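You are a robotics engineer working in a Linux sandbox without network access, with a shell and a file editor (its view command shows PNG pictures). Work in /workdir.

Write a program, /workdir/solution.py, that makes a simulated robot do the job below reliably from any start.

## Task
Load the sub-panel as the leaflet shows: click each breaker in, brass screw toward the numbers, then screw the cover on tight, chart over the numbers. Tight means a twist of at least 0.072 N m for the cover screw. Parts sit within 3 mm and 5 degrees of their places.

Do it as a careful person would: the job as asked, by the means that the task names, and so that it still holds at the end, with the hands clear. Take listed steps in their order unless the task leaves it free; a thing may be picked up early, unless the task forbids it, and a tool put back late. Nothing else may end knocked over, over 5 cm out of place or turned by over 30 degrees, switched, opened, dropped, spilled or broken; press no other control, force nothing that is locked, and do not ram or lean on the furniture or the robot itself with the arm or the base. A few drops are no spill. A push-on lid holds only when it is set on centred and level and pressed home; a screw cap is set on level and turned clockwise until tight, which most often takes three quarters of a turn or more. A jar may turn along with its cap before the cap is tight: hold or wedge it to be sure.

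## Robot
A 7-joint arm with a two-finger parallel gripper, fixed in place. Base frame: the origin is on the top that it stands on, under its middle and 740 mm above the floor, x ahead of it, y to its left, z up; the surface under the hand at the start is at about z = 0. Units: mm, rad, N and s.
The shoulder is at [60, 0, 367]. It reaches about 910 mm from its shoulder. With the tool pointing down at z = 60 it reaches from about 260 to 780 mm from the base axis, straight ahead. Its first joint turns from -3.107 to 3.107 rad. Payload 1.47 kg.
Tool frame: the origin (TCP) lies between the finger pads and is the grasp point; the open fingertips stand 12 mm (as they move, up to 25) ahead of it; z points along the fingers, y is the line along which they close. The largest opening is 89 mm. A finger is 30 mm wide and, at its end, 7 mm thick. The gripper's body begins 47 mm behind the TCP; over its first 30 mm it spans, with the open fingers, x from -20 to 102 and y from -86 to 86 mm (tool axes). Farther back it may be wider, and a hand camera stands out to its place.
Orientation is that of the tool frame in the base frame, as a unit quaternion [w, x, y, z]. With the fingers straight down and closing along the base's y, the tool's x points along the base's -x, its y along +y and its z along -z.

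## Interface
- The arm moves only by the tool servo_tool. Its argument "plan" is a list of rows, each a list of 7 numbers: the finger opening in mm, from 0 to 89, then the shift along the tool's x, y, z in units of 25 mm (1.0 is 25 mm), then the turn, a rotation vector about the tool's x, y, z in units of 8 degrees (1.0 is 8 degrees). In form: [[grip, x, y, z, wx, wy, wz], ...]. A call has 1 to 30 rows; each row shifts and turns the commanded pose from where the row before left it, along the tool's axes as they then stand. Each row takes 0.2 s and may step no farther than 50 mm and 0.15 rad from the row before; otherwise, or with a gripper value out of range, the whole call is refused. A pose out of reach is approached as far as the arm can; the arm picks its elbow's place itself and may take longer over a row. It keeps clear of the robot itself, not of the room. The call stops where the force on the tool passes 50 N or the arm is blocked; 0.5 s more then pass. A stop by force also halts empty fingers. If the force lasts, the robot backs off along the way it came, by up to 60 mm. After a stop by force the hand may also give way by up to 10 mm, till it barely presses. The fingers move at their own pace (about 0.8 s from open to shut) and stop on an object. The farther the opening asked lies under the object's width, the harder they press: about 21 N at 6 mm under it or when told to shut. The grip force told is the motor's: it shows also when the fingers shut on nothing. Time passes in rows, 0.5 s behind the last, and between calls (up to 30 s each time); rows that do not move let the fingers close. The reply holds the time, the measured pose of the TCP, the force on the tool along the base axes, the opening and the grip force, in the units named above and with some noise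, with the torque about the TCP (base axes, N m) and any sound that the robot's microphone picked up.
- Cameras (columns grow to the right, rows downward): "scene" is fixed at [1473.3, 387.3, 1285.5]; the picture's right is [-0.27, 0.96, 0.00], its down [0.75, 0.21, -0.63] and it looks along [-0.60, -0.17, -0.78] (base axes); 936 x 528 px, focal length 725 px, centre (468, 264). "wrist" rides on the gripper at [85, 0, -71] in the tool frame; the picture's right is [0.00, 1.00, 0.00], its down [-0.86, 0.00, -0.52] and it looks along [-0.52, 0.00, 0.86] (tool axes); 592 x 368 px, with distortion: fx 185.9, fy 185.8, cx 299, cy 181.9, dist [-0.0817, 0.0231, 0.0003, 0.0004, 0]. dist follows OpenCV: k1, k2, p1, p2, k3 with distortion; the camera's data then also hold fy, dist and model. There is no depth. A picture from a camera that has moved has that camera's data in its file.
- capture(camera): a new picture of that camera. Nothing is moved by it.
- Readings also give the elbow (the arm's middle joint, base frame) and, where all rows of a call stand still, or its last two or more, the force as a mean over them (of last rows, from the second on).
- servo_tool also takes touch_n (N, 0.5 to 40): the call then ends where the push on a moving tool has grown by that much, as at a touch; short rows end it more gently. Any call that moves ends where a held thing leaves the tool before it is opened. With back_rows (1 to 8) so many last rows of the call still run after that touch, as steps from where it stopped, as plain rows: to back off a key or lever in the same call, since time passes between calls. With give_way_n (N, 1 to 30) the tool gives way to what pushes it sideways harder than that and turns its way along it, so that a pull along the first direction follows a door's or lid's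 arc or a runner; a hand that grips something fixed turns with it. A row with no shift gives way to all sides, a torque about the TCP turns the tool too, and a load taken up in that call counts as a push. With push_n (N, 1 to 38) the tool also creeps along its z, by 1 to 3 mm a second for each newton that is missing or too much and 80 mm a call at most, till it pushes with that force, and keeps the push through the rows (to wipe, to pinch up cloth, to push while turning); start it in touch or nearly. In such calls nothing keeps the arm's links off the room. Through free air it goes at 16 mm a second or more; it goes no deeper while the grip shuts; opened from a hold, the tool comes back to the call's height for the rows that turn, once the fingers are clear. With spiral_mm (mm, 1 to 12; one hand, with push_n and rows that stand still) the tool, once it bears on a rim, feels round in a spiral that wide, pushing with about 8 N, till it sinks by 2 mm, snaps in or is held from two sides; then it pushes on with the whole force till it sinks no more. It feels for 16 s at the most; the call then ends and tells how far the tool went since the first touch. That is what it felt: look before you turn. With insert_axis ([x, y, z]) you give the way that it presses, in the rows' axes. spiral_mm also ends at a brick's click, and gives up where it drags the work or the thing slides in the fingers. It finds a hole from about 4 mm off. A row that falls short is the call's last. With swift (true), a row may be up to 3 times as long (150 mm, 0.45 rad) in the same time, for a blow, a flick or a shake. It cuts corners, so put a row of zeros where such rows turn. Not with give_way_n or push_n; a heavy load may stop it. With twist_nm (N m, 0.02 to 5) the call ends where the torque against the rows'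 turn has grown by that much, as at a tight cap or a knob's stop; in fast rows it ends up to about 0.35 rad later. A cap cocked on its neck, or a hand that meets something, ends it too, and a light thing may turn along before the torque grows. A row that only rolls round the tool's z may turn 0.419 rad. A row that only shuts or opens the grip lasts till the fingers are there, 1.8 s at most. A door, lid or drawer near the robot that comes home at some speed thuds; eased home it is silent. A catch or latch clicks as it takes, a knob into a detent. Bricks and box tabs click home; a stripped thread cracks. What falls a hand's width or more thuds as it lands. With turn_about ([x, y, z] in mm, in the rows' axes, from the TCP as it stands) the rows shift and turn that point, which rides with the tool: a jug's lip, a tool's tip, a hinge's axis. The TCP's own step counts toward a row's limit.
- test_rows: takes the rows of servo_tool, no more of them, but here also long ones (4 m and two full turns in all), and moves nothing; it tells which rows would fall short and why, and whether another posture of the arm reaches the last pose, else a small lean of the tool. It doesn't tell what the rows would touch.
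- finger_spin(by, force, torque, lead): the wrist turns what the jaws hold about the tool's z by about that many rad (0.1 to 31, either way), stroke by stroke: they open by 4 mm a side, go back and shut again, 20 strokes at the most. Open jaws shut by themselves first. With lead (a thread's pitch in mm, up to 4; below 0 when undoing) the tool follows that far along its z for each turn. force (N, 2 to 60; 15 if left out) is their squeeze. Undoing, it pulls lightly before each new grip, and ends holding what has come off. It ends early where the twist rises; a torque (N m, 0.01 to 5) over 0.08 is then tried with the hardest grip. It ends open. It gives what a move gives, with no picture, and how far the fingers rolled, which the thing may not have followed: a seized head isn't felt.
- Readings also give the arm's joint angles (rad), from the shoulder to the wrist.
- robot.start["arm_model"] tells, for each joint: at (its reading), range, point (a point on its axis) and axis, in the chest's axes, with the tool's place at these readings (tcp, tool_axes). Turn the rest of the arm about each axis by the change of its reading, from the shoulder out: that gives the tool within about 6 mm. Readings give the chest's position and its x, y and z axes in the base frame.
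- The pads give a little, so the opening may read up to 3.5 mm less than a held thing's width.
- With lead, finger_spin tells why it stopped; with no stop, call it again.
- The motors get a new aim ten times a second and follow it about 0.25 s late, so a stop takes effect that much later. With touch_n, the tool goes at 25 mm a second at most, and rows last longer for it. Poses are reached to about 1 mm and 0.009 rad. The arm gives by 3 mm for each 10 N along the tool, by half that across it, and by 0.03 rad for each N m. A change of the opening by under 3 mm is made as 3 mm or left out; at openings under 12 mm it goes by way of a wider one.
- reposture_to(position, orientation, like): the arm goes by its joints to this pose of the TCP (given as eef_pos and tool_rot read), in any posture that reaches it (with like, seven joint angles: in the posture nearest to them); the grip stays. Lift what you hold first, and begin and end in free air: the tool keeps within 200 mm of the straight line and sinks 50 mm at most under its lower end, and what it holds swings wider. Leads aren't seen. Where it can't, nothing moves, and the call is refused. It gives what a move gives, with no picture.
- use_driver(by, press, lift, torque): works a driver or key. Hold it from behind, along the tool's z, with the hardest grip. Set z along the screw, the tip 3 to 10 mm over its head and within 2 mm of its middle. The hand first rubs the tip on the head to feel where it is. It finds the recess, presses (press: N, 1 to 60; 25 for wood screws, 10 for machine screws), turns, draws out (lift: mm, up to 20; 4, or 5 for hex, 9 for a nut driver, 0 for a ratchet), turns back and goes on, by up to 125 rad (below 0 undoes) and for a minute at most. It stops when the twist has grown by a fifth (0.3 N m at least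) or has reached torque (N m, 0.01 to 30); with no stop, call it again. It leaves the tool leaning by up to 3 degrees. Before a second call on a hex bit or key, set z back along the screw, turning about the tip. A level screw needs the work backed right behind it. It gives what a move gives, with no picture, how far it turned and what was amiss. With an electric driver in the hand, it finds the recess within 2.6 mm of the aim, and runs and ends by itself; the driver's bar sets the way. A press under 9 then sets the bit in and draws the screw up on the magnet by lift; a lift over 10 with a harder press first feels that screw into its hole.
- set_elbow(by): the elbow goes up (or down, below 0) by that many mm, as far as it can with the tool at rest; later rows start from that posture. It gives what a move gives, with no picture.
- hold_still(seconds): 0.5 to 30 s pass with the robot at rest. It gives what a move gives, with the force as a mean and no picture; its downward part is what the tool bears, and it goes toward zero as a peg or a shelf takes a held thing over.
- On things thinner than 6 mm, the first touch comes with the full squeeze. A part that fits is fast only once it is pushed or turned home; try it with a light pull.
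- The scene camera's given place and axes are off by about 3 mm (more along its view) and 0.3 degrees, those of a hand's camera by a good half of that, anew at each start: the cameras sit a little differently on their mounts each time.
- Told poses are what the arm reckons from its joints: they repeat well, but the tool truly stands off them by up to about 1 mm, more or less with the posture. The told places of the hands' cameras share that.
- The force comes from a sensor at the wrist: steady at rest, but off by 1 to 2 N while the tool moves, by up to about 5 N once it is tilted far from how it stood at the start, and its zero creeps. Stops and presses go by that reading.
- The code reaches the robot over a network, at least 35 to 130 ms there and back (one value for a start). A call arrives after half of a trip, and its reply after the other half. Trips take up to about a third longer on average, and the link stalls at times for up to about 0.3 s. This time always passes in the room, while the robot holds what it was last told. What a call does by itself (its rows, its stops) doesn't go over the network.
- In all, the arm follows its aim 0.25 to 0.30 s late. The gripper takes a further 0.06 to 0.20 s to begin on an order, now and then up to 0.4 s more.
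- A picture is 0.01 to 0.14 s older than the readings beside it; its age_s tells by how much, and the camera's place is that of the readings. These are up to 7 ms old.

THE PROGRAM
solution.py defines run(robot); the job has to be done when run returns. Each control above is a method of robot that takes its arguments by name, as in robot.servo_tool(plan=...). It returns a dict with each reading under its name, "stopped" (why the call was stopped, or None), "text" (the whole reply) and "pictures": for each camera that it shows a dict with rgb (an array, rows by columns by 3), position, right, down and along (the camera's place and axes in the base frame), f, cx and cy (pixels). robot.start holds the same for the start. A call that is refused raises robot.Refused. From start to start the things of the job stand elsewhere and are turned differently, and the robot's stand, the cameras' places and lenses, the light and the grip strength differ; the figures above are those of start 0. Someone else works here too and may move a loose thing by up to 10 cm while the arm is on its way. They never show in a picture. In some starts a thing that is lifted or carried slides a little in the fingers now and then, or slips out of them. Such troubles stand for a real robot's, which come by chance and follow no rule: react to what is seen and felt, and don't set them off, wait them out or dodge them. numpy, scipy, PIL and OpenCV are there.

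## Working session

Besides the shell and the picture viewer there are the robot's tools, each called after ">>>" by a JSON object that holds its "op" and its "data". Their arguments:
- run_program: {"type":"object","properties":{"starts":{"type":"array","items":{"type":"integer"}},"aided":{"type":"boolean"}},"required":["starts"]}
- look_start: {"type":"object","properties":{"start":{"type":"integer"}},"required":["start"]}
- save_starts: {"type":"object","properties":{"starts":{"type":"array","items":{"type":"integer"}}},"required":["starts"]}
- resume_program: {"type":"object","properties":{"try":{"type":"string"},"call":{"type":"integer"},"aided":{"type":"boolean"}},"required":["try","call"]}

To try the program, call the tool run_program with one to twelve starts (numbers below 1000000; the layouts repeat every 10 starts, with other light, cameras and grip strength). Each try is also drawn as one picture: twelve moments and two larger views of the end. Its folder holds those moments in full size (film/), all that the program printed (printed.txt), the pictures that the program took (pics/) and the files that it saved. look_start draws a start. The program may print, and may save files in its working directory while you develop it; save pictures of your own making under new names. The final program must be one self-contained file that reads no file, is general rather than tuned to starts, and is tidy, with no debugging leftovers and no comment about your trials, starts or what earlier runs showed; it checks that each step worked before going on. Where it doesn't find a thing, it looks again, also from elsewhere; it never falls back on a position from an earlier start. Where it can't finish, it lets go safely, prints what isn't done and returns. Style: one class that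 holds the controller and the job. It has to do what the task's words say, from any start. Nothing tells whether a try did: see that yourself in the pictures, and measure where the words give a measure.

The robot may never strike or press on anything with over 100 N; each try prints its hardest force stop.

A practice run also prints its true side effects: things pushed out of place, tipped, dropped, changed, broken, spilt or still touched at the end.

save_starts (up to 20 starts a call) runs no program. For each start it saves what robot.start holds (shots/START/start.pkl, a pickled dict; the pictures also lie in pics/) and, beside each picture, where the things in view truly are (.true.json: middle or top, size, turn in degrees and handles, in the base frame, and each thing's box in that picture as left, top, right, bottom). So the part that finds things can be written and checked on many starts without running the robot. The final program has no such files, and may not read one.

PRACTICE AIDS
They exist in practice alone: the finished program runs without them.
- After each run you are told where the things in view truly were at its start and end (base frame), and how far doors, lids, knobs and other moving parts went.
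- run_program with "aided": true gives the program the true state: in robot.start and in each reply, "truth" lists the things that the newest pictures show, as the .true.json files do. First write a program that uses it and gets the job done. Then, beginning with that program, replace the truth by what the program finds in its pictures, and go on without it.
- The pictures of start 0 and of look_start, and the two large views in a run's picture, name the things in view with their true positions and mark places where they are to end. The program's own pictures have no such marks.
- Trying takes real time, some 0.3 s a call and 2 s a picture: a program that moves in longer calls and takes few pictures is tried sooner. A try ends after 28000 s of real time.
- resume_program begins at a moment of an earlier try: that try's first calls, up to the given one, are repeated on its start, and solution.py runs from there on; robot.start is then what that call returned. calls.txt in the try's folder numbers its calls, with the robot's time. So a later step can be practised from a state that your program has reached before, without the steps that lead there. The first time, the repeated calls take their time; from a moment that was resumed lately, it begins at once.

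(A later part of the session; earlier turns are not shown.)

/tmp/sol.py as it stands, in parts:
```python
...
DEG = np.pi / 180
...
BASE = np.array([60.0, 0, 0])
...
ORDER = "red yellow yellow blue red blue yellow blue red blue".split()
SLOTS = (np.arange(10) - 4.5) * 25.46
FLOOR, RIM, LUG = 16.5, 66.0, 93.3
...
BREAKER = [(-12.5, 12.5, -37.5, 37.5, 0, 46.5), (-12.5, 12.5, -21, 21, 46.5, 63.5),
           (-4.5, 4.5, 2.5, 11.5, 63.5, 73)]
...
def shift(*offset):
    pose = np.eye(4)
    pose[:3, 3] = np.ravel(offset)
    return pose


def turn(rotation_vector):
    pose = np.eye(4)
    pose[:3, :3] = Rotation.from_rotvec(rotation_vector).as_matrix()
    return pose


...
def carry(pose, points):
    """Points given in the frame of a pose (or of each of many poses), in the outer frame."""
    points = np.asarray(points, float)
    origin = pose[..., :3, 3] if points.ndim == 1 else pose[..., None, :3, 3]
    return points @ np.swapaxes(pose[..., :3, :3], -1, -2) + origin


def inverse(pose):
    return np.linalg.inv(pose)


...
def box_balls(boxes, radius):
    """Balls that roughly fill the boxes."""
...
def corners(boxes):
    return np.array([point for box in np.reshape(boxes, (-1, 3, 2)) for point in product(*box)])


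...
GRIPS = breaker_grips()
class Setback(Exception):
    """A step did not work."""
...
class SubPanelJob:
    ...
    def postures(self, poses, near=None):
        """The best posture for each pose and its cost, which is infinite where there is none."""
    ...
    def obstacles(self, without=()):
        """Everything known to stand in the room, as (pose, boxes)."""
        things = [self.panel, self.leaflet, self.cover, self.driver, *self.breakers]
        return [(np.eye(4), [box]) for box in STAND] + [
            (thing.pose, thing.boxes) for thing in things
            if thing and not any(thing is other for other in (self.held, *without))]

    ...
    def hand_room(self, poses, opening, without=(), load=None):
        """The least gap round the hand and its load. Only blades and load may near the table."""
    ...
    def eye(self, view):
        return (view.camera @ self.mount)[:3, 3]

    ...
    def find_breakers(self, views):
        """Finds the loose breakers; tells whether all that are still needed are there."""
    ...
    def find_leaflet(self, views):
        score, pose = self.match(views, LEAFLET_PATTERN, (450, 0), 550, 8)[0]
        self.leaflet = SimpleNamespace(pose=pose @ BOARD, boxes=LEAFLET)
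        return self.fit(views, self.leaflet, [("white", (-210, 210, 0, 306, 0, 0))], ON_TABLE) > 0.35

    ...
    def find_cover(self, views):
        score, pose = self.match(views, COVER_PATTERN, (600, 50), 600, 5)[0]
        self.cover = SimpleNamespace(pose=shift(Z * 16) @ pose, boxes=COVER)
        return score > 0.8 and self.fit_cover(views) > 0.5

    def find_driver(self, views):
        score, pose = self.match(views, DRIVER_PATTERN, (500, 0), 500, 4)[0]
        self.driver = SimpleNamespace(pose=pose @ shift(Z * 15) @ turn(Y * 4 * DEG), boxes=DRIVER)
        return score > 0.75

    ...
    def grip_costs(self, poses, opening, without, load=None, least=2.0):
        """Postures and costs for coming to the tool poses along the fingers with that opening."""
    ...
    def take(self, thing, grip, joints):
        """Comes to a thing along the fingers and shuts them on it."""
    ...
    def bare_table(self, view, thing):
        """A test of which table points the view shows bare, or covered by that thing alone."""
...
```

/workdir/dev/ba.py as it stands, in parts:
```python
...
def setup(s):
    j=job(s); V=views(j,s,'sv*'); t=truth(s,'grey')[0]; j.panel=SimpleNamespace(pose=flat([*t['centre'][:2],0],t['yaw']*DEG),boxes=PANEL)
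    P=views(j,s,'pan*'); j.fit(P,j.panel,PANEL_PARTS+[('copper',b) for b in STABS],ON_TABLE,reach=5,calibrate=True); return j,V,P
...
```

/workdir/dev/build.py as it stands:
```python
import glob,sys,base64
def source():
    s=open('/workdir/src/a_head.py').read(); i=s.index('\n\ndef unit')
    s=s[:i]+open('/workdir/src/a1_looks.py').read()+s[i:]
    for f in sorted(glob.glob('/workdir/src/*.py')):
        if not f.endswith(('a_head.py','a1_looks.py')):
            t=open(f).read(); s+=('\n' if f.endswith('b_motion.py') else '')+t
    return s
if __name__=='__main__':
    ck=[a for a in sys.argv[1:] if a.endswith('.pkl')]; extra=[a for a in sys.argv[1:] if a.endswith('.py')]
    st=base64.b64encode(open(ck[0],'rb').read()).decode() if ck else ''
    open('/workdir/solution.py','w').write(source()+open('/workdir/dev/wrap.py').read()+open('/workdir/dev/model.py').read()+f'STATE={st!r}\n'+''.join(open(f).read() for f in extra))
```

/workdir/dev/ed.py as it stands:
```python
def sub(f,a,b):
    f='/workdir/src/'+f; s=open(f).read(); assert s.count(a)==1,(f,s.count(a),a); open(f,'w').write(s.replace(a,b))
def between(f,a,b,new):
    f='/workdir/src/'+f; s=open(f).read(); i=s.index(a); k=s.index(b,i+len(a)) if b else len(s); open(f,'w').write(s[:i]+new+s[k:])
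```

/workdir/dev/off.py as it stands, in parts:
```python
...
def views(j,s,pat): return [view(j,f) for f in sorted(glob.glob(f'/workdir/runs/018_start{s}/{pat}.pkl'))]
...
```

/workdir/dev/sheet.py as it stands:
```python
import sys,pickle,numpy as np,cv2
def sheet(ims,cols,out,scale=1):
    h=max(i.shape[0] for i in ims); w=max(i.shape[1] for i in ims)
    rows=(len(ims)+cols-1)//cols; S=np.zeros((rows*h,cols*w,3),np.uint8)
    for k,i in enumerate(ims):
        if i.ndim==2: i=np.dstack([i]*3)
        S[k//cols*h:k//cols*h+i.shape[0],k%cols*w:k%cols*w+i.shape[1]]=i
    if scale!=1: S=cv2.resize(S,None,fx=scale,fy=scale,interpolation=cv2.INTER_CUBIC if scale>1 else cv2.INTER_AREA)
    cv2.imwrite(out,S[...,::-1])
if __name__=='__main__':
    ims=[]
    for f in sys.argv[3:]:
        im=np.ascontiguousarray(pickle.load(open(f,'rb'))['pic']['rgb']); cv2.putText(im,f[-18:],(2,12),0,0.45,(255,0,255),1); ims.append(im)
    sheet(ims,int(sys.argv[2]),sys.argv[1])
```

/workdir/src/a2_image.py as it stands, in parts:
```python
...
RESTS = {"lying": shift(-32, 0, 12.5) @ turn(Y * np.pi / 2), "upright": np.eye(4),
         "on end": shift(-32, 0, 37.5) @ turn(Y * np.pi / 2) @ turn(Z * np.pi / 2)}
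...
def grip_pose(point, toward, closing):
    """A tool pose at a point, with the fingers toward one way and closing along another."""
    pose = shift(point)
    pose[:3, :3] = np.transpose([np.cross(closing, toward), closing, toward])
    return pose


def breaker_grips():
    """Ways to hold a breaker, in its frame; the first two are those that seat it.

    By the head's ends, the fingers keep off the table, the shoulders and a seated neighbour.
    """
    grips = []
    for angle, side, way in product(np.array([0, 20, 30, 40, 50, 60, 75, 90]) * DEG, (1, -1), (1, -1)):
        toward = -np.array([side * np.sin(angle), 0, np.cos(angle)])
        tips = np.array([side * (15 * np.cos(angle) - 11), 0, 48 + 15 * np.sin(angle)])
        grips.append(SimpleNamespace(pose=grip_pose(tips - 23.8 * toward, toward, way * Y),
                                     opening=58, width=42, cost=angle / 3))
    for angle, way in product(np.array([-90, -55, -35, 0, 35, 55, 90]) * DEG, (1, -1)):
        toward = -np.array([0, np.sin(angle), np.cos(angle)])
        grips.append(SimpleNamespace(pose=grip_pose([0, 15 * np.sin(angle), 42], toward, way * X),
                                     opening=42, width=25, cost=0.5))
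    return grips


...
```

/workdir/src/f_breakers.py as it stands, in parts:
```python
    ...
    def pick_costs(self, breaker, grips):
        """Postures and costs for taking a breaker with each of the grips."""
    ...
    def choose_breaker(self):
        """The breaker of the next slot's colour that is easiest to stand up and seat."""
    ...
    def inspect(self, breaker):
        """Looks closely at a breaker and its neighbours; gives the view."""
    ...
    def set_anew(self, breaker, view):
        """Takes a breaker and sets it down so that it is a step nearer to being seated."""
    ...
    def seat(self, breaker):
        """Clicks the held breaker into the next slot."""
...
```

```bash
cd /workdir/dev; cat > t9.py <<'E'
from off import *
from ba import setup,big
ims=[]
for s,pts in ((22,[(232,-43)]),(24,[(378,-55)]),(25,[(544,-251)]),(28,[(589,-292)]),(29,[(110,-220),(191,7),(370,-83)])):
    j,V,P=setup(s); j.reply={'t':0}; j.find_leaflet(V); j.find_cover(V); j.find_driver(V); j.find_breakers(V)
    im=np.full((500,500,3),255,np.uint8); to=lambda p:np.int32(np.c_[250-p[:,1]/2-60,450-p[:,0]/2])
    for pose,boxes in j.obstacles():
        for b in boxes: cv2.polylines(im,[cv2.convexHull(to(carry(pose,corners([b]))))],True,(0,0,0))
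    allb=j.breakers
    for p in pts:
        b=min(allb,key=lambda b:np.linalg.norm(b.pose[:2,3]-p)); cv2.circle(im,tuple(to(carry(b.pose,[[0,0,55]]))[0]),4,(255,0,0),-1); j.breakers=[b]
        G=[g for g in GRIPS if (b.pose@g.pose)[2,2]<-.45]; T=np.array([b.pose@g.pose for g in G])
        print(s,p,[(int(np.arccos(-g.pose[2,2])/DEG+.5),int(j.hand_room(t,g.opening,[b])[0]),round(float(c),1)) for g,t,c in zip(G,T,j.postures(T)[1])])
    ims.append(im)
sheet(ims,3,'/workdir/v/a.png')
E
python3 t9.py
```

```text
22 (232, -43) [(30, -44, inf), (30, -44, inf), (40, -46, inf), (40, -46, inf), (50, -46, 7.6), (50, -46, inf), (60, -50, 4.1), (60, -50, 3.7), (75, -50, 5.3), (75, -50, 4.8), (90, -9, 5.4), (90, -19, 5.5)]
24 (378, -55) [(30, -31, 0.7), (30, -22, 1.6), (40, -14, 0.6), (40, -14, 1.5), (50, -8, 0.6), (50, -8, 1.4), (60, -6, 0.6), (60, -6, 1.4), (75, -9, 1.1), (75, -9, 1.6), (90, 0, 0.8), (90, 0, 1.2)]
25 (544, -251) [(30, -31, 1.1), (30, -16, 1.0), (40, -9, 1.1), (40, -9, 0.9), (50, -5, 1.1), (50, -5, 0.8), (60, -7, 1.6), (60, -7, 0.9), (75, -7, 1.2), (75, -7, 1.6), (90, -8, 0.3), (90, -8, 0.7)]
28 (589, -292) [(30, 10, 1.7), (30, -31, 0.9), (40, 15, 0.9), (40, -8, 0.8), (50, 21, 0.9), (50, 14, 0.8), (60, 27, 1.2), (60, 27, 0.9), (75, 33, 1.2), (75, 33, 0.8), (90, 38, 0.7), (90, 38, 0.2)]
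29 (110, -220) [(30, -1, 0.9), (30, -31, 0.8), (40, -12, 1.1), (40, -12, 0.9), (50, -12, 1.4), (50, -12, 1.2), (60, -17, 1.9), (60, -17, 1.5), (75, -20, 3.5), (75, -20, 2.7), (90, -11, 4.3), (90, -11, 4.6)]
29 (191, 7) [(30, -42, inf), (30, -42, inf), (40, -10, 1.7), (40, -19, 0.7), (50, -8, 1.7), (50, -18, 0.7), (60, -9, 1.8), (60, -9, 0.9), (75, -12, 2.2), (75, -12, 2.3), (90, -12, 4.5), (90, -12, 4.8)]
29 (370, -83) [(30, -31, 0.9), (30, -9, 1.5), (40, -9, 0.8), (40, -9, 1.5), (50, -8, 0.7), (50, -8, 1.4), (60, -7, 0.6), (60, -7, 1.3), (75, -5, 0.5), (75, -5, 1.1), (90, -2, 0.9), (90, -2, 1.0)]
```

View /workdir/v/a.png

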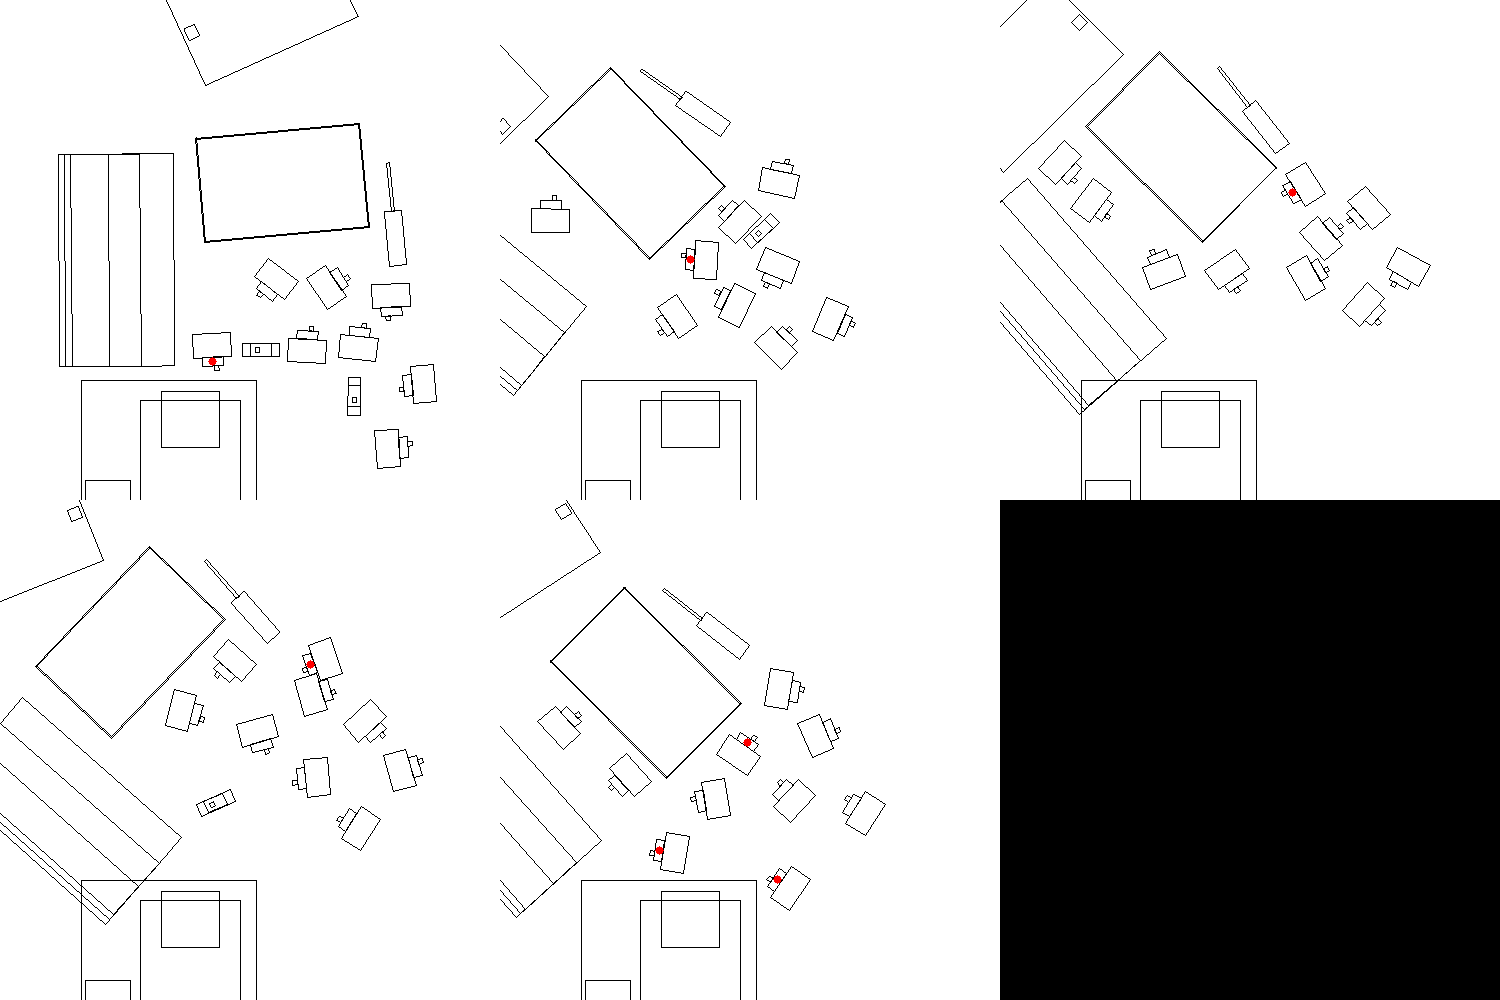

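```bash
cd /workdir/dev; python3 - <<'E'
from ed import *
between('a2_image.py','    grips = []\n','    for angle, way in','''    grips = []
    for angle, side, way in product(np.array([0, 20, 30, 40, 50, 60, 75, 90, 105, 120]) * DEG, (1, -1), (1, -1)):
        toward = -np.array([side * np.sin(angle), 0, np.cos(angle)])
        past = 25 * max(-np.cos(angle) / max(np.sin(angle), 0.1), 0)
        tips = np.array([side * (15 * abs(np.cos(angle)) - 11), 0, 48 + 15 * np.sin(angle) + past])
        grips.append(SimpleNamespace(pose=grip_pose(tips - 23.8 * toward, toward, way * Y),
                                     opening=56, width=42, cost=angle / 3))
    for angle, side, way in product(np.array([35, 55, 90, 110, 130, 145]) * DEG, (1, -1), (1, -1)):
        toward = -np.array([side * np.sin(angle), 0, np.cos(angle)])
        tips = np.array([side * (15 * abs(np.cos(angle)) - 8), 0, 23 - 6 * np.cos(angle)])
        grips.append(SimpleNamespace(pose=grip_pose(tips - 17.2 * toward, toward, way * Y),
                                     opening=86, width=75, cost=0.8))
''')
between('f_breakers.py','    def choose_breaker','    def inspect','''    def choose_breaker(self):
        """The breaker for the next slot that is easiest to take, or else one that hems it in."""
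        def effort(breaker):
            costs = self.pick_costs(breaker, GRIPS)[1]
            steep = np.array([grip.pose[2, 2] > -0.49 for grip in GRIPS])
            return min(costs[:2].min() - 3, (costs + 4 * steep).min())

        fitting = [breaker for breaker in self.breakers if breaker.colour == ORDER[self.filled]]
        if not fitting:
            raise Setback(f"no {ORDER[self.filled]} breaker is in sight")
        best = min(fitting, key=effort)
        for breaker in sorted(self.breakers, key=lambda other: np.linalg.norm(
                carry(other.pose, 32 * Z) - carry(best.pose, 32 * Z)))[:4]:
            if np.isfinite(effort(breaker)):
                return breaker
        raise Setback("no way to take the breaker")

''')
between('f_breakers.py','    def places','    def refit_held','''    def places(self, breaker, stance, bare):
        """Poses in which a breaker would rest in that stance on bare table, the nearest first."""
        here = carry(breaker.pose, 32 * Z) * [1, 1, 0]
        spots = here + np.array(list(product(range(-360, 361, 20), range(-360, 361, 20), [0])))
        spots = spots[np.abs(np.linalg.norm(spots - BASE, axis=1) - 450) < 190]
        spots = spots[np.argsort(np.linalg.norm(spots - here, axis=1))]
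        poses = np.array([shift(spot) for spot in spots[bare(spots)]]).reshape(-1, 1, 4, 4)
        poses = (poses @ [turn(Z * k * 30 * DEG) @ stance for k in range(12)]).reshape(-1, 4, 4)
        volume = list(product((-17, 0, 17), range(-42, 43, 7), range(-4, 78, 9)))
        return poses[bare(carry(poses, volume)).all(axis=1)][:1500] if len(poses) else poses

    def best_place(self, breaker, grip, places, sequels):
        """The cost of the best place to set a breaker down at, for one of the next grips, and it."""
        load = box_balls(BREAKER, 12.5) + [0, 0, 0, 8]
        load[:, :3] = carry(inverse(grip.pose), load[:, :3])
        room = self.hand_room(places @ grip.pose, grip.opening, [breaker], load)
        costs = np.linalg.norm(places[:, :3, 3] - breaker.pose[:3, 3], axis=1) / 400 + 10 / np.maximum(room, 1e-3)
        some = np.argsort(costs + self.random.random(len(places)))[:50]
        costs = costs[some] + self.grip_costs(places[some] @ grip.pose, grip.opening, [breaker], load, 5)[1]
        places, costs = places[some[np.argsort(costs)[:10]]], np.sort(costs)[:10]
        costs += np.min([self.grip_costs(places @ sequel.pose, sequel.opening, [breaker], None, 6)[1]
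                         for sequel in sequels], axis=0)
        return costs.min(), places[costs.argmin()]

    def plan_setting(self, breaker, view):
        """How to take a breaker and where to set it down: upright, or else where it is freer."""
        joints, costs = self.pick_costs(breaker, GRIPS)
        bare = self.bare_table(view, breaker)
        as_now = max((RESTS[breaker.rest], RESTS[breaker.rest] @ turn(Z * np.pi)),
                     key=lambda stance: stance[2, :3] @ breaker.pose[2, :3])
        uprighting = [grip for grip in GRIPS if grip.pose[2, 2] < -0.6 and (as_now @ grip.pose)[2, 2] < -0.6]
        for rest, stance, sequels in (("upright", np.eye(4), GRIPS[:2]), (breaker.rest, as_now, uprighting[:4])):
            places, plans = self.places(breaker, stance, bare), []
            for k in np.argsort(costs)[:np.isfinite(costs).sum() if len(places) else 0]:
                if len(plans) < 3 and (stance @ GRIPS[k].pose)[2, 2] < -0.49:
                    cost, place = self.best_place(breaker, GRIPS[k], places, sequels)
                    plans += [(costs[k] + cost, k, place)] if np.isfinite(cost) else []
            if plans:
                _, k, place = min(plans, key=lambda plan: plan[0])
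                return GRIPS[k], joints[k], rest, place
        raise Setback("no place to set the breaker down")

''')
between('f_breakers.py','        breaker = self.choose_breaker()\n        for _',None,'''        for _ in range(7):
            breaker = self.choose_breaker()
            view = self.inspect(breaker)
            joints, costs = self.pick_costs(breaker, GRIPS[:2])
            slot = self.panel.pose @ shift(SLOTS[self.filled], 0, FLOOR)
            costs += self.postures([slot @ grip.pose for grip in GRIPS[:2]])[1]
            if breaker.colour == ORDER[self.filled] and np.isfinite(costs.min()):
                if breaker.sure < 0.4:
                    raise Setback("the brass screw does not show")
                self.take(breaker, GRIPS[costs.argmin()], joints[costs.argmin()])
                return self.seat(breaker)
            self.set_anew(breaker, view)
        raise Setback("the breaker would not stand where it can be taken")
''')
E
cat > t8.py <<'E'
from off import *
from ba import setup,big
for s in range(20,30):
    j,V,P=setup(s); j.reply={'t':0}; j.find_leaflet(V); j.find_cover(V); j.find_driver(V); j.find_breakers(V); B=views(j,s,'brk*')+V; out=[]; t0=time.time()
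    while j.filled<10:
        o='';bad=False
        for k in range(7):
            try:
                b=j.choose_breaker(); v=min(B,key=lambda v:np.linalg.norm(j.eye(v)-b.pose[:3,3]*[1,1,0]-[0,0,250])); o+=b.colour[0]+b.rest[0]
                if b.colour==ORDER[j.filled] and np.isfinite(j.pick_costs(b,GRIPS[:2])[1].min()): break
                old=b.pose; g,q,rest,pl=j.plan_setting(b,v); o+='>%d/%d>'%(np.arccos(-g.pose[2,2])/DEG+.5,g.width); b.pose,b.rest=pl,rest
            except Setback as e:
                b=[x for x in j.breakers if x.colour==ORDER[j.filled]][0]; o+=' FAIL %s %s'%(b.pose[:2,3].round(),e); bad=True; break
        if bad or k>1 or '/75' in o or '/25' in o: out.append(o)
        j.breakers=[x for x in j.breakers if x is not b]; j.filled+=1
    print(s,' | '.join(out),'%.0fs'%(time.time()-t0))
E
python3 t8.py
```

```text
20 yl>120/42>yl>60/42>yu | bl>55/75>bu | bl>55/75>bu 12s
21  13s
22 rl>120/42>rl>50/42>ru 12s
23 rl>55/75>ru | bl>55/75>bu 14s
24 yl>55/75>yu | rl>55/75>ru | yl>90/42>yl>50/42>yu | bl>55/75>bu | rl>55/75>ru | bl>110/75>bl>50/42>bu 15s
25 yl FAIL [ 544. -251.] no place to set the breaker down | bl>55/75>bu 13s
26 yl>75/42>yl>50/42>yu | bl>90/42>bl>60/42>bu 15s
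27 rl>55/75>ru 10sTraceback (most recent call last):
  File "/workdir/dev/t8.py", line 9, in <module>
    b=j.choose_breaker(); v=min(B,key=lambda v:np.linalg.norm(j.eye(v)-b.pose[:3,3]*[1,1,0]-[0,0,250])); o+=b.colour[0]+b.rest[0]
  File "/tmp/sol.py", line 972, in choose_breaker
    raise Setback(f"no {ORDER[self.filled]} breaker is in sight")
sol.Setback: no red breaker is in sight

During handling of the above exception, another exception occurred:

Traceback (most recent call last):
  File "/workdir/dev/t8.py", line 13, in <module>
    b=[x for x in j.breakers if x.colour==ORDER[j.filled]][0]; o+=' FAIL %s %s'%(b.pose[:2,3].round(),e); bad=True; break
      ~~~~~~~~~~~~~~~~~~~~~~~~~~~~~~~~~~~~~~~~~~~~~~~~~~~~^^^
IndexError: list index out of range
```

```bash
cd /workdir/dev; cat > t9.py <<'E'
from off import *
from ba import setup,big
for s in (28,):
    j,V,P=setup(s); j.reply={'t':0}; j.find_leaflet(V); j.find_cover(V); j.find_driver(V); print(j.find_breakers(V)); print([(b.colour,carry(b.pose,36*Z).round()) for b in j.breakers])
    B=views(j,s,'brk*')+V
    while j.filled<10:
        for k in range(7):
            b=j.choose_breaker(); v=min(B,key=lambda v:np.linalg.norm(j.eye(v)-b.pose[:3,3]*[1,1,0]-[0,0,250])); print(j.filled,b.colour,b.rest,b.pose[:2,3])
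            if b.colour==ORDER[j.filled] and np.isfinite(j.pick_costs(b,GRIPS[:2])[1].min()): break
            g,q,rest,pl=j.plan_setting(b,v); b.pose,b.rest=pl,rest
        j.breakers=[x for x in j.breakers if x is not b]; j.filled+=1
E
python3 t9.py 2>&1 | tail -42 | cut -c1-300
```

```text
True
[('yellow', array([ 344., -242.,   13.])), ('blue', array([ 426., -138.,   13.])), ('yellow', array([ 250., -331.,   13.])), ('red', array([ 362., -432.,   13.])), ('blue', array([476.,   6.,  13.])), ('red', array([ 449., -359.,   13.])), ('red', array([570., -82.,  13.])), ('blue', array([ 514., -
0 red lying [ 475.52 -334.24]
0 red upright [ 311.88 -515.81]
1 yellow lying [ 347.63 -277.55]
1 yellow upright [ 364.65 -325.69]
2 yellow lying [ 230.24 -361.43]
2 yellow upright [ 207.45 -414.45]
3 blue upright [294.1  -51.49]
4 red lying [ 352.39 -397.33]
4 red upright [ 361.02 -348.14]
5 blue lying [484.53  40.48]
5 blue upright [376.74   9.45]
6 red lying [ 596.68 -105.61]
6 blue lying [ 460.92 -128.17]
6 red upright [512.68 -44.44]
6 red upright [492.68 -44.44]
6 red upright [472.68 -44.44]
6 red upright [472.68 -44.44]
6 red upright [472.68 -44.44]
7 blue upright [ 350.18 -117.08]
Traceback (most recent call last):
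  File "/workdir/dev/t9.py", line 8, in <module>
    b=j.choose_breaker(); v=min(B,key=lambda v:np.linalg.norm(j.eye(v)-b.pose[:3,3]*[1,1,0]-[0,0,250])); print(j.filled,b.colour,b.rest,b.pose[:2,3])
  File "/tmp/sol.py", line 972, in choose_breaker
    raise Setback(f"no {ORDER[self.filled]} breaker is in sight")
sol.Setback: no red breaker is in sight
```

```bash
cd /workdir/dev; python3 - <<'E'
from ed import *
sub('a2_image.py','''    return grips
''','''    for end, side, way in product((1, -1), repeat=3):
        grips.append(SimpleNamespace(pose=grip_pose([15 * side, 38.5 * end, 23.25], -side * X, way * Z),
                                     opening=60, width=46.5, cost=1.5))
    return grips
''')
E
sed -i 's/range(20,30)/(25,28,29)/' t8.py; python3 t8.py; python3 build.py
```

```text
25 yl FAIL [ 544. -251.] no place to set the breaker down | bl>55/75>bu 14s
28 yl FAIL [ 589. -292.] no place to set the breaker down 14s
29 yl>120/42>yl>50/42>yu | bl>55/75>bu | yl FAIL [191.   7.] no place to set the breaker down | rl>55/75>ru | bl FAIL [370. -83.] no place to set the breaker down 12s
```

>>> {"op": "run_program", "data": {"starts": [30], "aided": true}}

```text
start 30: the program ran to its end; ended at 904 s after 600 calls; force stops 0; side effects: none; picture: runs/019_start30/film.png
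truly, at the start (base frame, mm): grey sub-panel middle [605.0, 89.0, 33.0], turned 45.0 degrees; sub-panel cover middle [741.0, 437.0, 29.0], turned 119.0 degrees; twenty amp breaker middle [294.0, -316.0, 12.0], turned -46.0 degrees; ground fault breaker middle [362.0, -12.0, 12.0], turned 56.0 degrees; ground fault breaker middle [339.0, 141.0, 12.0], turned 40.0 degrees; fifteen amp breaker middle [460.0, 206.0, 12.0], turned 157.0 degrees; twenty amp breaker middle [530.0, -163.0, 12.0], turned 58.0 degrees; fifteen amp breaker middle [357.0, -209.0, 12.0], turned -41.0 degrees; ground fault breaker middle [185.0, -74.0, 37.0], turned -30.0 degrees; fifteen amp breaker middle [268.0, 62.0, 12.0], turned 53.0 degrees; twenty amp breaker middle [463.0, -264.0, 12.0], turned 166.0 degrees; fifteen amp breaker middle [343.0, -111.0, 37.0], turned 43.0 degrees; cover screw middle [436.0, -345.0, 4.0], turned -75.0 degrees; cover screw middle [408.0, 82.0, 4.0], turned 0.0 degrees
truly, at the end (base frame, mm): grey sub-panel middle [605.0, 88.0, 33.0], turned 45.0 degrees; sub-panel cover middle [741.0, 437.0, 29.0], turned 119.0 degrees; twenty amp breaker middle [294.0, -316.0, 12.0], turned -46.0 degrees; ground fault breaker middle [542.0, 25.0, 54.0], turned 45.0 degrees; ground fault breaker middle [560.0, 43.0, 54.0], turned 45.0 degrees; fifteen amp breaker middle [460.0, 206.0, 12.0], turned 157.0 degrees; twenty amp breaker middle [596.0, 79.0, 54.0], turned 45.0 degrees; fifteen amp breaker middle [614.0, 97.0, 54.0], turned 45.0 degrees; ground fault breaker middle [632.0, 115.0, 54.0], turned 45.0 degrees; twenty amp breaker middle [524.0, 7.0, 54.0], turned 45.0 degrees; fifteen amp breaker middle [578.0, 61.0, 54.0], turned 45.0 degrees; leaflet middle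 [277.0, 314.0, 133.0], turned 43.0 degrees; cross screwdriver middle [727.0, -30.0, 15.0], turned 51.0 degrees
e 1205, in run
    globals().get('experiment', Dev.work)(j)
    ~~~~~~~~~~~~~~~~~~~~~~~~~~~~~~~~~~~~~^^^
  File "solution.py", line 1159, in work
    self.attempt(self.load_slot)
    ~~~~~~~~~~~~^^^^^^^^^^^^^^^^
  File "solution.py", line 1152, in attempt
    raise trouble
  File "solution.py", line 1147, in attempt
    return step()
  File "solution.py", line 1125, in load_slot
    self.set_anew(breaker, view)
    ~~~~~~~~~~~~~^^^^^^^^^^^^^^^
  File "solution.py", line 1061, in set_anew
    self.take(breaker, grip, joints)
    ~~~~~~~~~^^^^^^^^^^^^^^^^^^^^^^^
  File "solution.py", line 901, in take
    raise Setback("the fingers met something")
<run_path>.Setback: the fingers met something

filled 7 calls 600
```

```bash
cd /workdir; cut -c1-170 runs/019_start30/log.txt | grep -v "^ " | head -150
```

```text
32 t44 CHECKPOINT 32 filled 0
35 t57 inspect red lying 0.98 0.23 [-0.73 -0.14  0.  ]
35 t57 inspect blue lying 0.87 0.32 [-0.62  0.28  0.  ]
35 t57 inspect red lying 0.77 0.06 [-1.18 -0.52  0.  ]
35 t57 set upright 60.0 42 [ 398.1  -343.23]
44 t75 held 1.0 [-3.    0.01 -0.33] [ 0.01  2.08 -0.01]
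52 t84 inspect red upright 1.0 1.99 [0.73 1.28 0.  ]
52 t84 inspect red lying 0.86 0.03 [-0.54  0.48  0.  ]
60 t95 held 0.89 [ 2.25  0.32 -0.24] [ 0.17 -1.36  0.13]
61 t96 SETBACK the arm was stopped: the held thing left the tool; the commanded pose is now the measured one
82 t126 inspect red upright 0.8 1.02 [-0.75  0.05  0.  ]
82 t126 inspect red lying 0.7 0.13 [-0.91 -0.32  0.  ]
90 t139 held 0.95 [ 2.65  0.21 -0.24] [ 0.11 -1.45  0.12]
93 t142 held 0.62 [ 0.69  0.28 -4.39] [ 0.14 -0.99 -0.06]
93 t142 panel 0.68 [ 0.51 -0.27]
101 t154 touch [-1.08  0.61 -2.32] [0.  1.  0.1]
102 t157 push [-1.63 -0.03 -1.04] [-11.4   2.   26.5] snap
104 t158 pull True [-0.37  0.4  -0.69] [-0.6  0.7  0.4]
107 t163 CHECKPOINT 107 filled 1
110 t166 inspect yellow lying 0.98 0.39 [-0.71 -0.28  0.  ]
110 t166 set lying 120.0 42 [443.65 -56.56]
119 t178 held 0.96 [-0.07 -0.29 -0.34] [-0.24  0.26 -0.11]
127 t189 inspect yellow lying 0.92 0.01 [0.11 0.46 0.  ]
127 t189 inspect red lying 0.78 0.02 [ 0.23 -0.44  0.  ]
127 t189 set upright 50.0 42 [ 483.76 -268.11]
133 t200 SETBACK the arm was stopped: stopped in row 3: the held thing left the tool; the commanded pose is now the measured one
153 t228 inspect yellow lying 0.96 0.13 [-0.36  0.08  0.  ]
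153 t228 inspect red lying 0.8 0.82 [ 0.25 -0.32  0.  ]
153 t228 inspect blue upright 0.81 1.19 [-0.13 -0.13  0.  ]
153 t228 set upright 50.0 42 [383.21 -28.21]
167 t255 held 0.83 [-2.35 -0.49 -0.16] [-0.32  0.82 -0.01]
175 t268 inspect yellow upright 0.98 1.91 [ 1.17 -1.18  0.  ]
183 t281 held 0.85 [-2.03 -1.03  0.65] [-0.6   1.85  0.35]
187 t286 held 0.64 [ 0.49  0.86 -1.52] [ 0.59 -2.01 -0.07]
187 t286 panel 0.95 [-0.42 -0.01]
198 t299 touch [-0.48 -0.15 -6.12] [-0.6  0.1 -1.4]
199 t309 spiral [-1.52 -1.2  -2.32] t the tool's z of: [4.538, -3.142]
the tool went since the first touch: [-1.8, 0.1, 0.1]
chest position: [-0.1, 0.1, 367.0]
chest axes: [[1.0, 0.0, 0.0], [0.0, 1.0, 0.0], [0.0, 0.0, 1.0]]
stopped in row 4: it sank and bears again, or is held from two sides; the commanded pose is now the measured one
200 t311 push [-1.08 -0.07 -0.82] [-11.4  -2.3  26.1] snap
202 t313 pull True [-1.15 -0.14 -0.82] [ 1.9  0.  -0.4]
205 t318 CHECKPOINT 205 filled 2
208 t323 inspect yellow lying 0.98 0.67 [ 0.1  -0.92  0.  ]
208 t323 set upright 60.0 42 [541.59 304.03]
221 t343 held 1.0 [-2.22  0.   -0.87] [0.01 1.83 0.02]
229 t354 inspect yellow upright 0.98 1.93 [ 0.44 -0.55  0.  ]
237 t364 held 0.9 [ 2.61 -0.6   0.27] [-0.36 -1.63 -0.01]
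241 t373 held 0.7 [-2.8   0.81 -1.56] [0.46 3.49 0.05]
241 t373 panel 0.62 [ 0.02 -0.28]
253 t388 touch [-0.45 -0.29  0.19] [-0.7  0.8 -0.1]
254 t390 push [-1.86  0.21  2.14] [-13.1   1.9  26.6] snap
256 t392 pull True [-1.79  0.28  2.13] [ 1.9  2.  -1.3]
259 t397 CHECKPOINT 259 filled 3
262 t400 inspect blue upright 1.0 1.97 [-0.43  0.06 -0.  ]
262 t400 inspect blue lying 0.86 0.11 [-0.79  0.43  0.  ]
270 t410 held 0.8 [2.04 1.35 0.93] [ 0.86 -1.78  0.27]
274 t416 held 0.45 [-0.74 -0.19 -3.56] [-0.09 -0.77  0.22]
274 t416 panel 0.7 [0.1  0.22]
286 t430 touch [  0.13   0.02 -12.52] [ 1.4  1.3 -2.1]
287 t447 spiral [-0.54  1.04 -6.56]  [0.201, 0.562, -0.065, 2.004, -0.007, 0.593, 2.515]
elbow: [257.0, 37.1, 587.0]
joints allow a turn about the tool's z of: [1.222, -6.283]
the tool went since the first touch: [-0.9, 0.2, -0.7]
chest position: [-0.2, 0.1, 367.0]
chest axes: [[1.0, 0.0, 0.0002], [0.0, 1.0, 0.0], [-0.0002, 0.0, 1.0]]
288 t450 push [-0.87 -0.07 -5.15] [-12.5  -2.8  28. ] snap
290 t452 pull True [-0.59 -0.21 -5.14] [ 0.6 -0.6  0.2]
293 t456 CHECKPOINT 293 filled 4
296 t459 inspect red lying 0.79 0.03 [-0.7  -0.26  0.  ]
296 t459 set upright 60.0 42 [ 511.45 -239.28]
306 t476 held 1.0 [-2.91 -0.01 -0.57] [-0.01  2.25 -0.04]
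314 t486 inspect red upright 1.0 2.0 [1.37 1.01 0.  ]
322 t496 held 0.85 [2.48 0.87 0.49] [ 0.54 -1.63  0.23]
326 t501 held 0.7 [-0.29  0.02 -1.2 ] [-0.05  0.93 -0.14]
326 t501 panel 0.71 [ 0.02 -0.22]
336 t513 touch [-0.69  0.32 -4.72] [ 0.7  1.7 -1.3]
337 t516 push [-1.53  0.31  1.07] [-11.8   1.7  26.1] snap
339 t517 pull True [-1.18  0.24  1.07] [ 1.4  2.9 -0.8]
343 t523 CHECKPOINT 343 filled 5
346 t527 inspect blue lying 0.98 0.25 [-0.9   0.17  0.  ]
346 t527 set upright 60.0 42 [ 439.59 -291.57]
357 t547 held 0.81 [-5.7  -0.02 -0.17] [-0.02  5.17  0.01]
365 t557 inspect blue upright 1.0 1.97 [0.07 1.85 0.  ]
373 t567 held 0.86 [2.17 0.69 0.26] [ 0.39 -1.61  0.22]
377 t572 held 0.65 [ 0.05 -0.   -0.79] [-0.09  0.59 -0.1 ]
377 t572 panel 0.74 [ 0.35 -0.01]
384 t582 touch [-0.62  0.4  -3.33] [ 1.5  2.2 -0.9]
385 t584 push [-1.74 -0.07  0.86] [-11.6   2.   26.9] snap
387 t586 pull True [-1.03  0.21  0.77] [ 2.5  3.4 -0.6]
390 t591 CHECKPOINT 390 filled 6
390 t591 SETBACK no yellow breaker is in sight
412 t624 inspect yellow upright 0.99 1.96 [ 0.09 -0.58  0.  ]
412 t624 set upright 30.0 42 [ 323.88 -173.93]
422 t642 held 1.0 [-1.94 -0.9   0.45] [-0.42  1.27  0.37]
430 t654 inspect yellow upright 1.0 1.98 [-2.49 -1.59  0.  ]
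438 t664 held 0.9 [2.37 0.27 0.1 ] [ 0.16 -1.83  0.04]
442 t671 held 0.65 [-1.07  0.09 -3.03] [-0.06  0.02 -0.04]
442 t671 panel 0.75 [-0.38  0.18]
454 t685 touch [ 0.07 -0.59 -6.86] [ 1.7  3.3 -2.2]
455 t703 spiral [-2.68  0.73 -0.15] les: [0.274, 0.75, -0.065, 1.67, 0.003, 0.761, 2.63]
elbow: [290.1, 61.1, 546.0]
joints allow a turn about the tool's z of: [0.873, -6.283]
the tool went since the first touch: [-0.1, 1.8, -1.2]
chest position: [-0.2, 0.1, 367.0]
chest axes: [[1.0, 0.0, 0.0002], [0.0, 1.0, 0.0], [-0.0002, 0.0, 1.0]]
456 t706 push [-9.05  0.54  2.36] [-4.2 -3.8 27.3] None
458 t707 pull True [-7.68  0.75  1.5 ] [-1.7  0.7  3. ]
461 t712 CHECKPOINT 461 filled 7
464 t716 inspect blue lying 0.97 0.66 [-0.28 -0.22  0.  ]
464 t716 set upright 55.0 75 [375.22 147.34]
469 t726 SETBACK the fingers met something
492 t757 inspect blue lying 0.97 0.2 [-0.49  0.17  0.  ]
492 t757 set upright 55.0 75 [494.95 267.54]
497 t767 SETBACK the fingers met something
523 t801 inspect blue lying 0.87 0.49 [-0.14 -0.28  0.  ]
523 t801 set upright 55.0 75 [495.42 267.12]
528 t809 SETBACK the fingers met something
557 t847 inspect blue lying 0.81 0.11 [-0.66 -0.12  0.  ]
557 t847 set upright 55.0 75 [494.79 267.13]
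562 t855 SETBACK the fingers met something
594 t894 inspect blue lying 0.95 0.64 [-0.05 -0.31  0.  ]
594 t894 set upright 55.0 75 [495.35 267.16]
599 t902 SETBACK the fingers met something
600 t904 Traceback (most recent call last):
<run_path>.Setback: the fingers met something

600 t904 END 467.2 76.52
```

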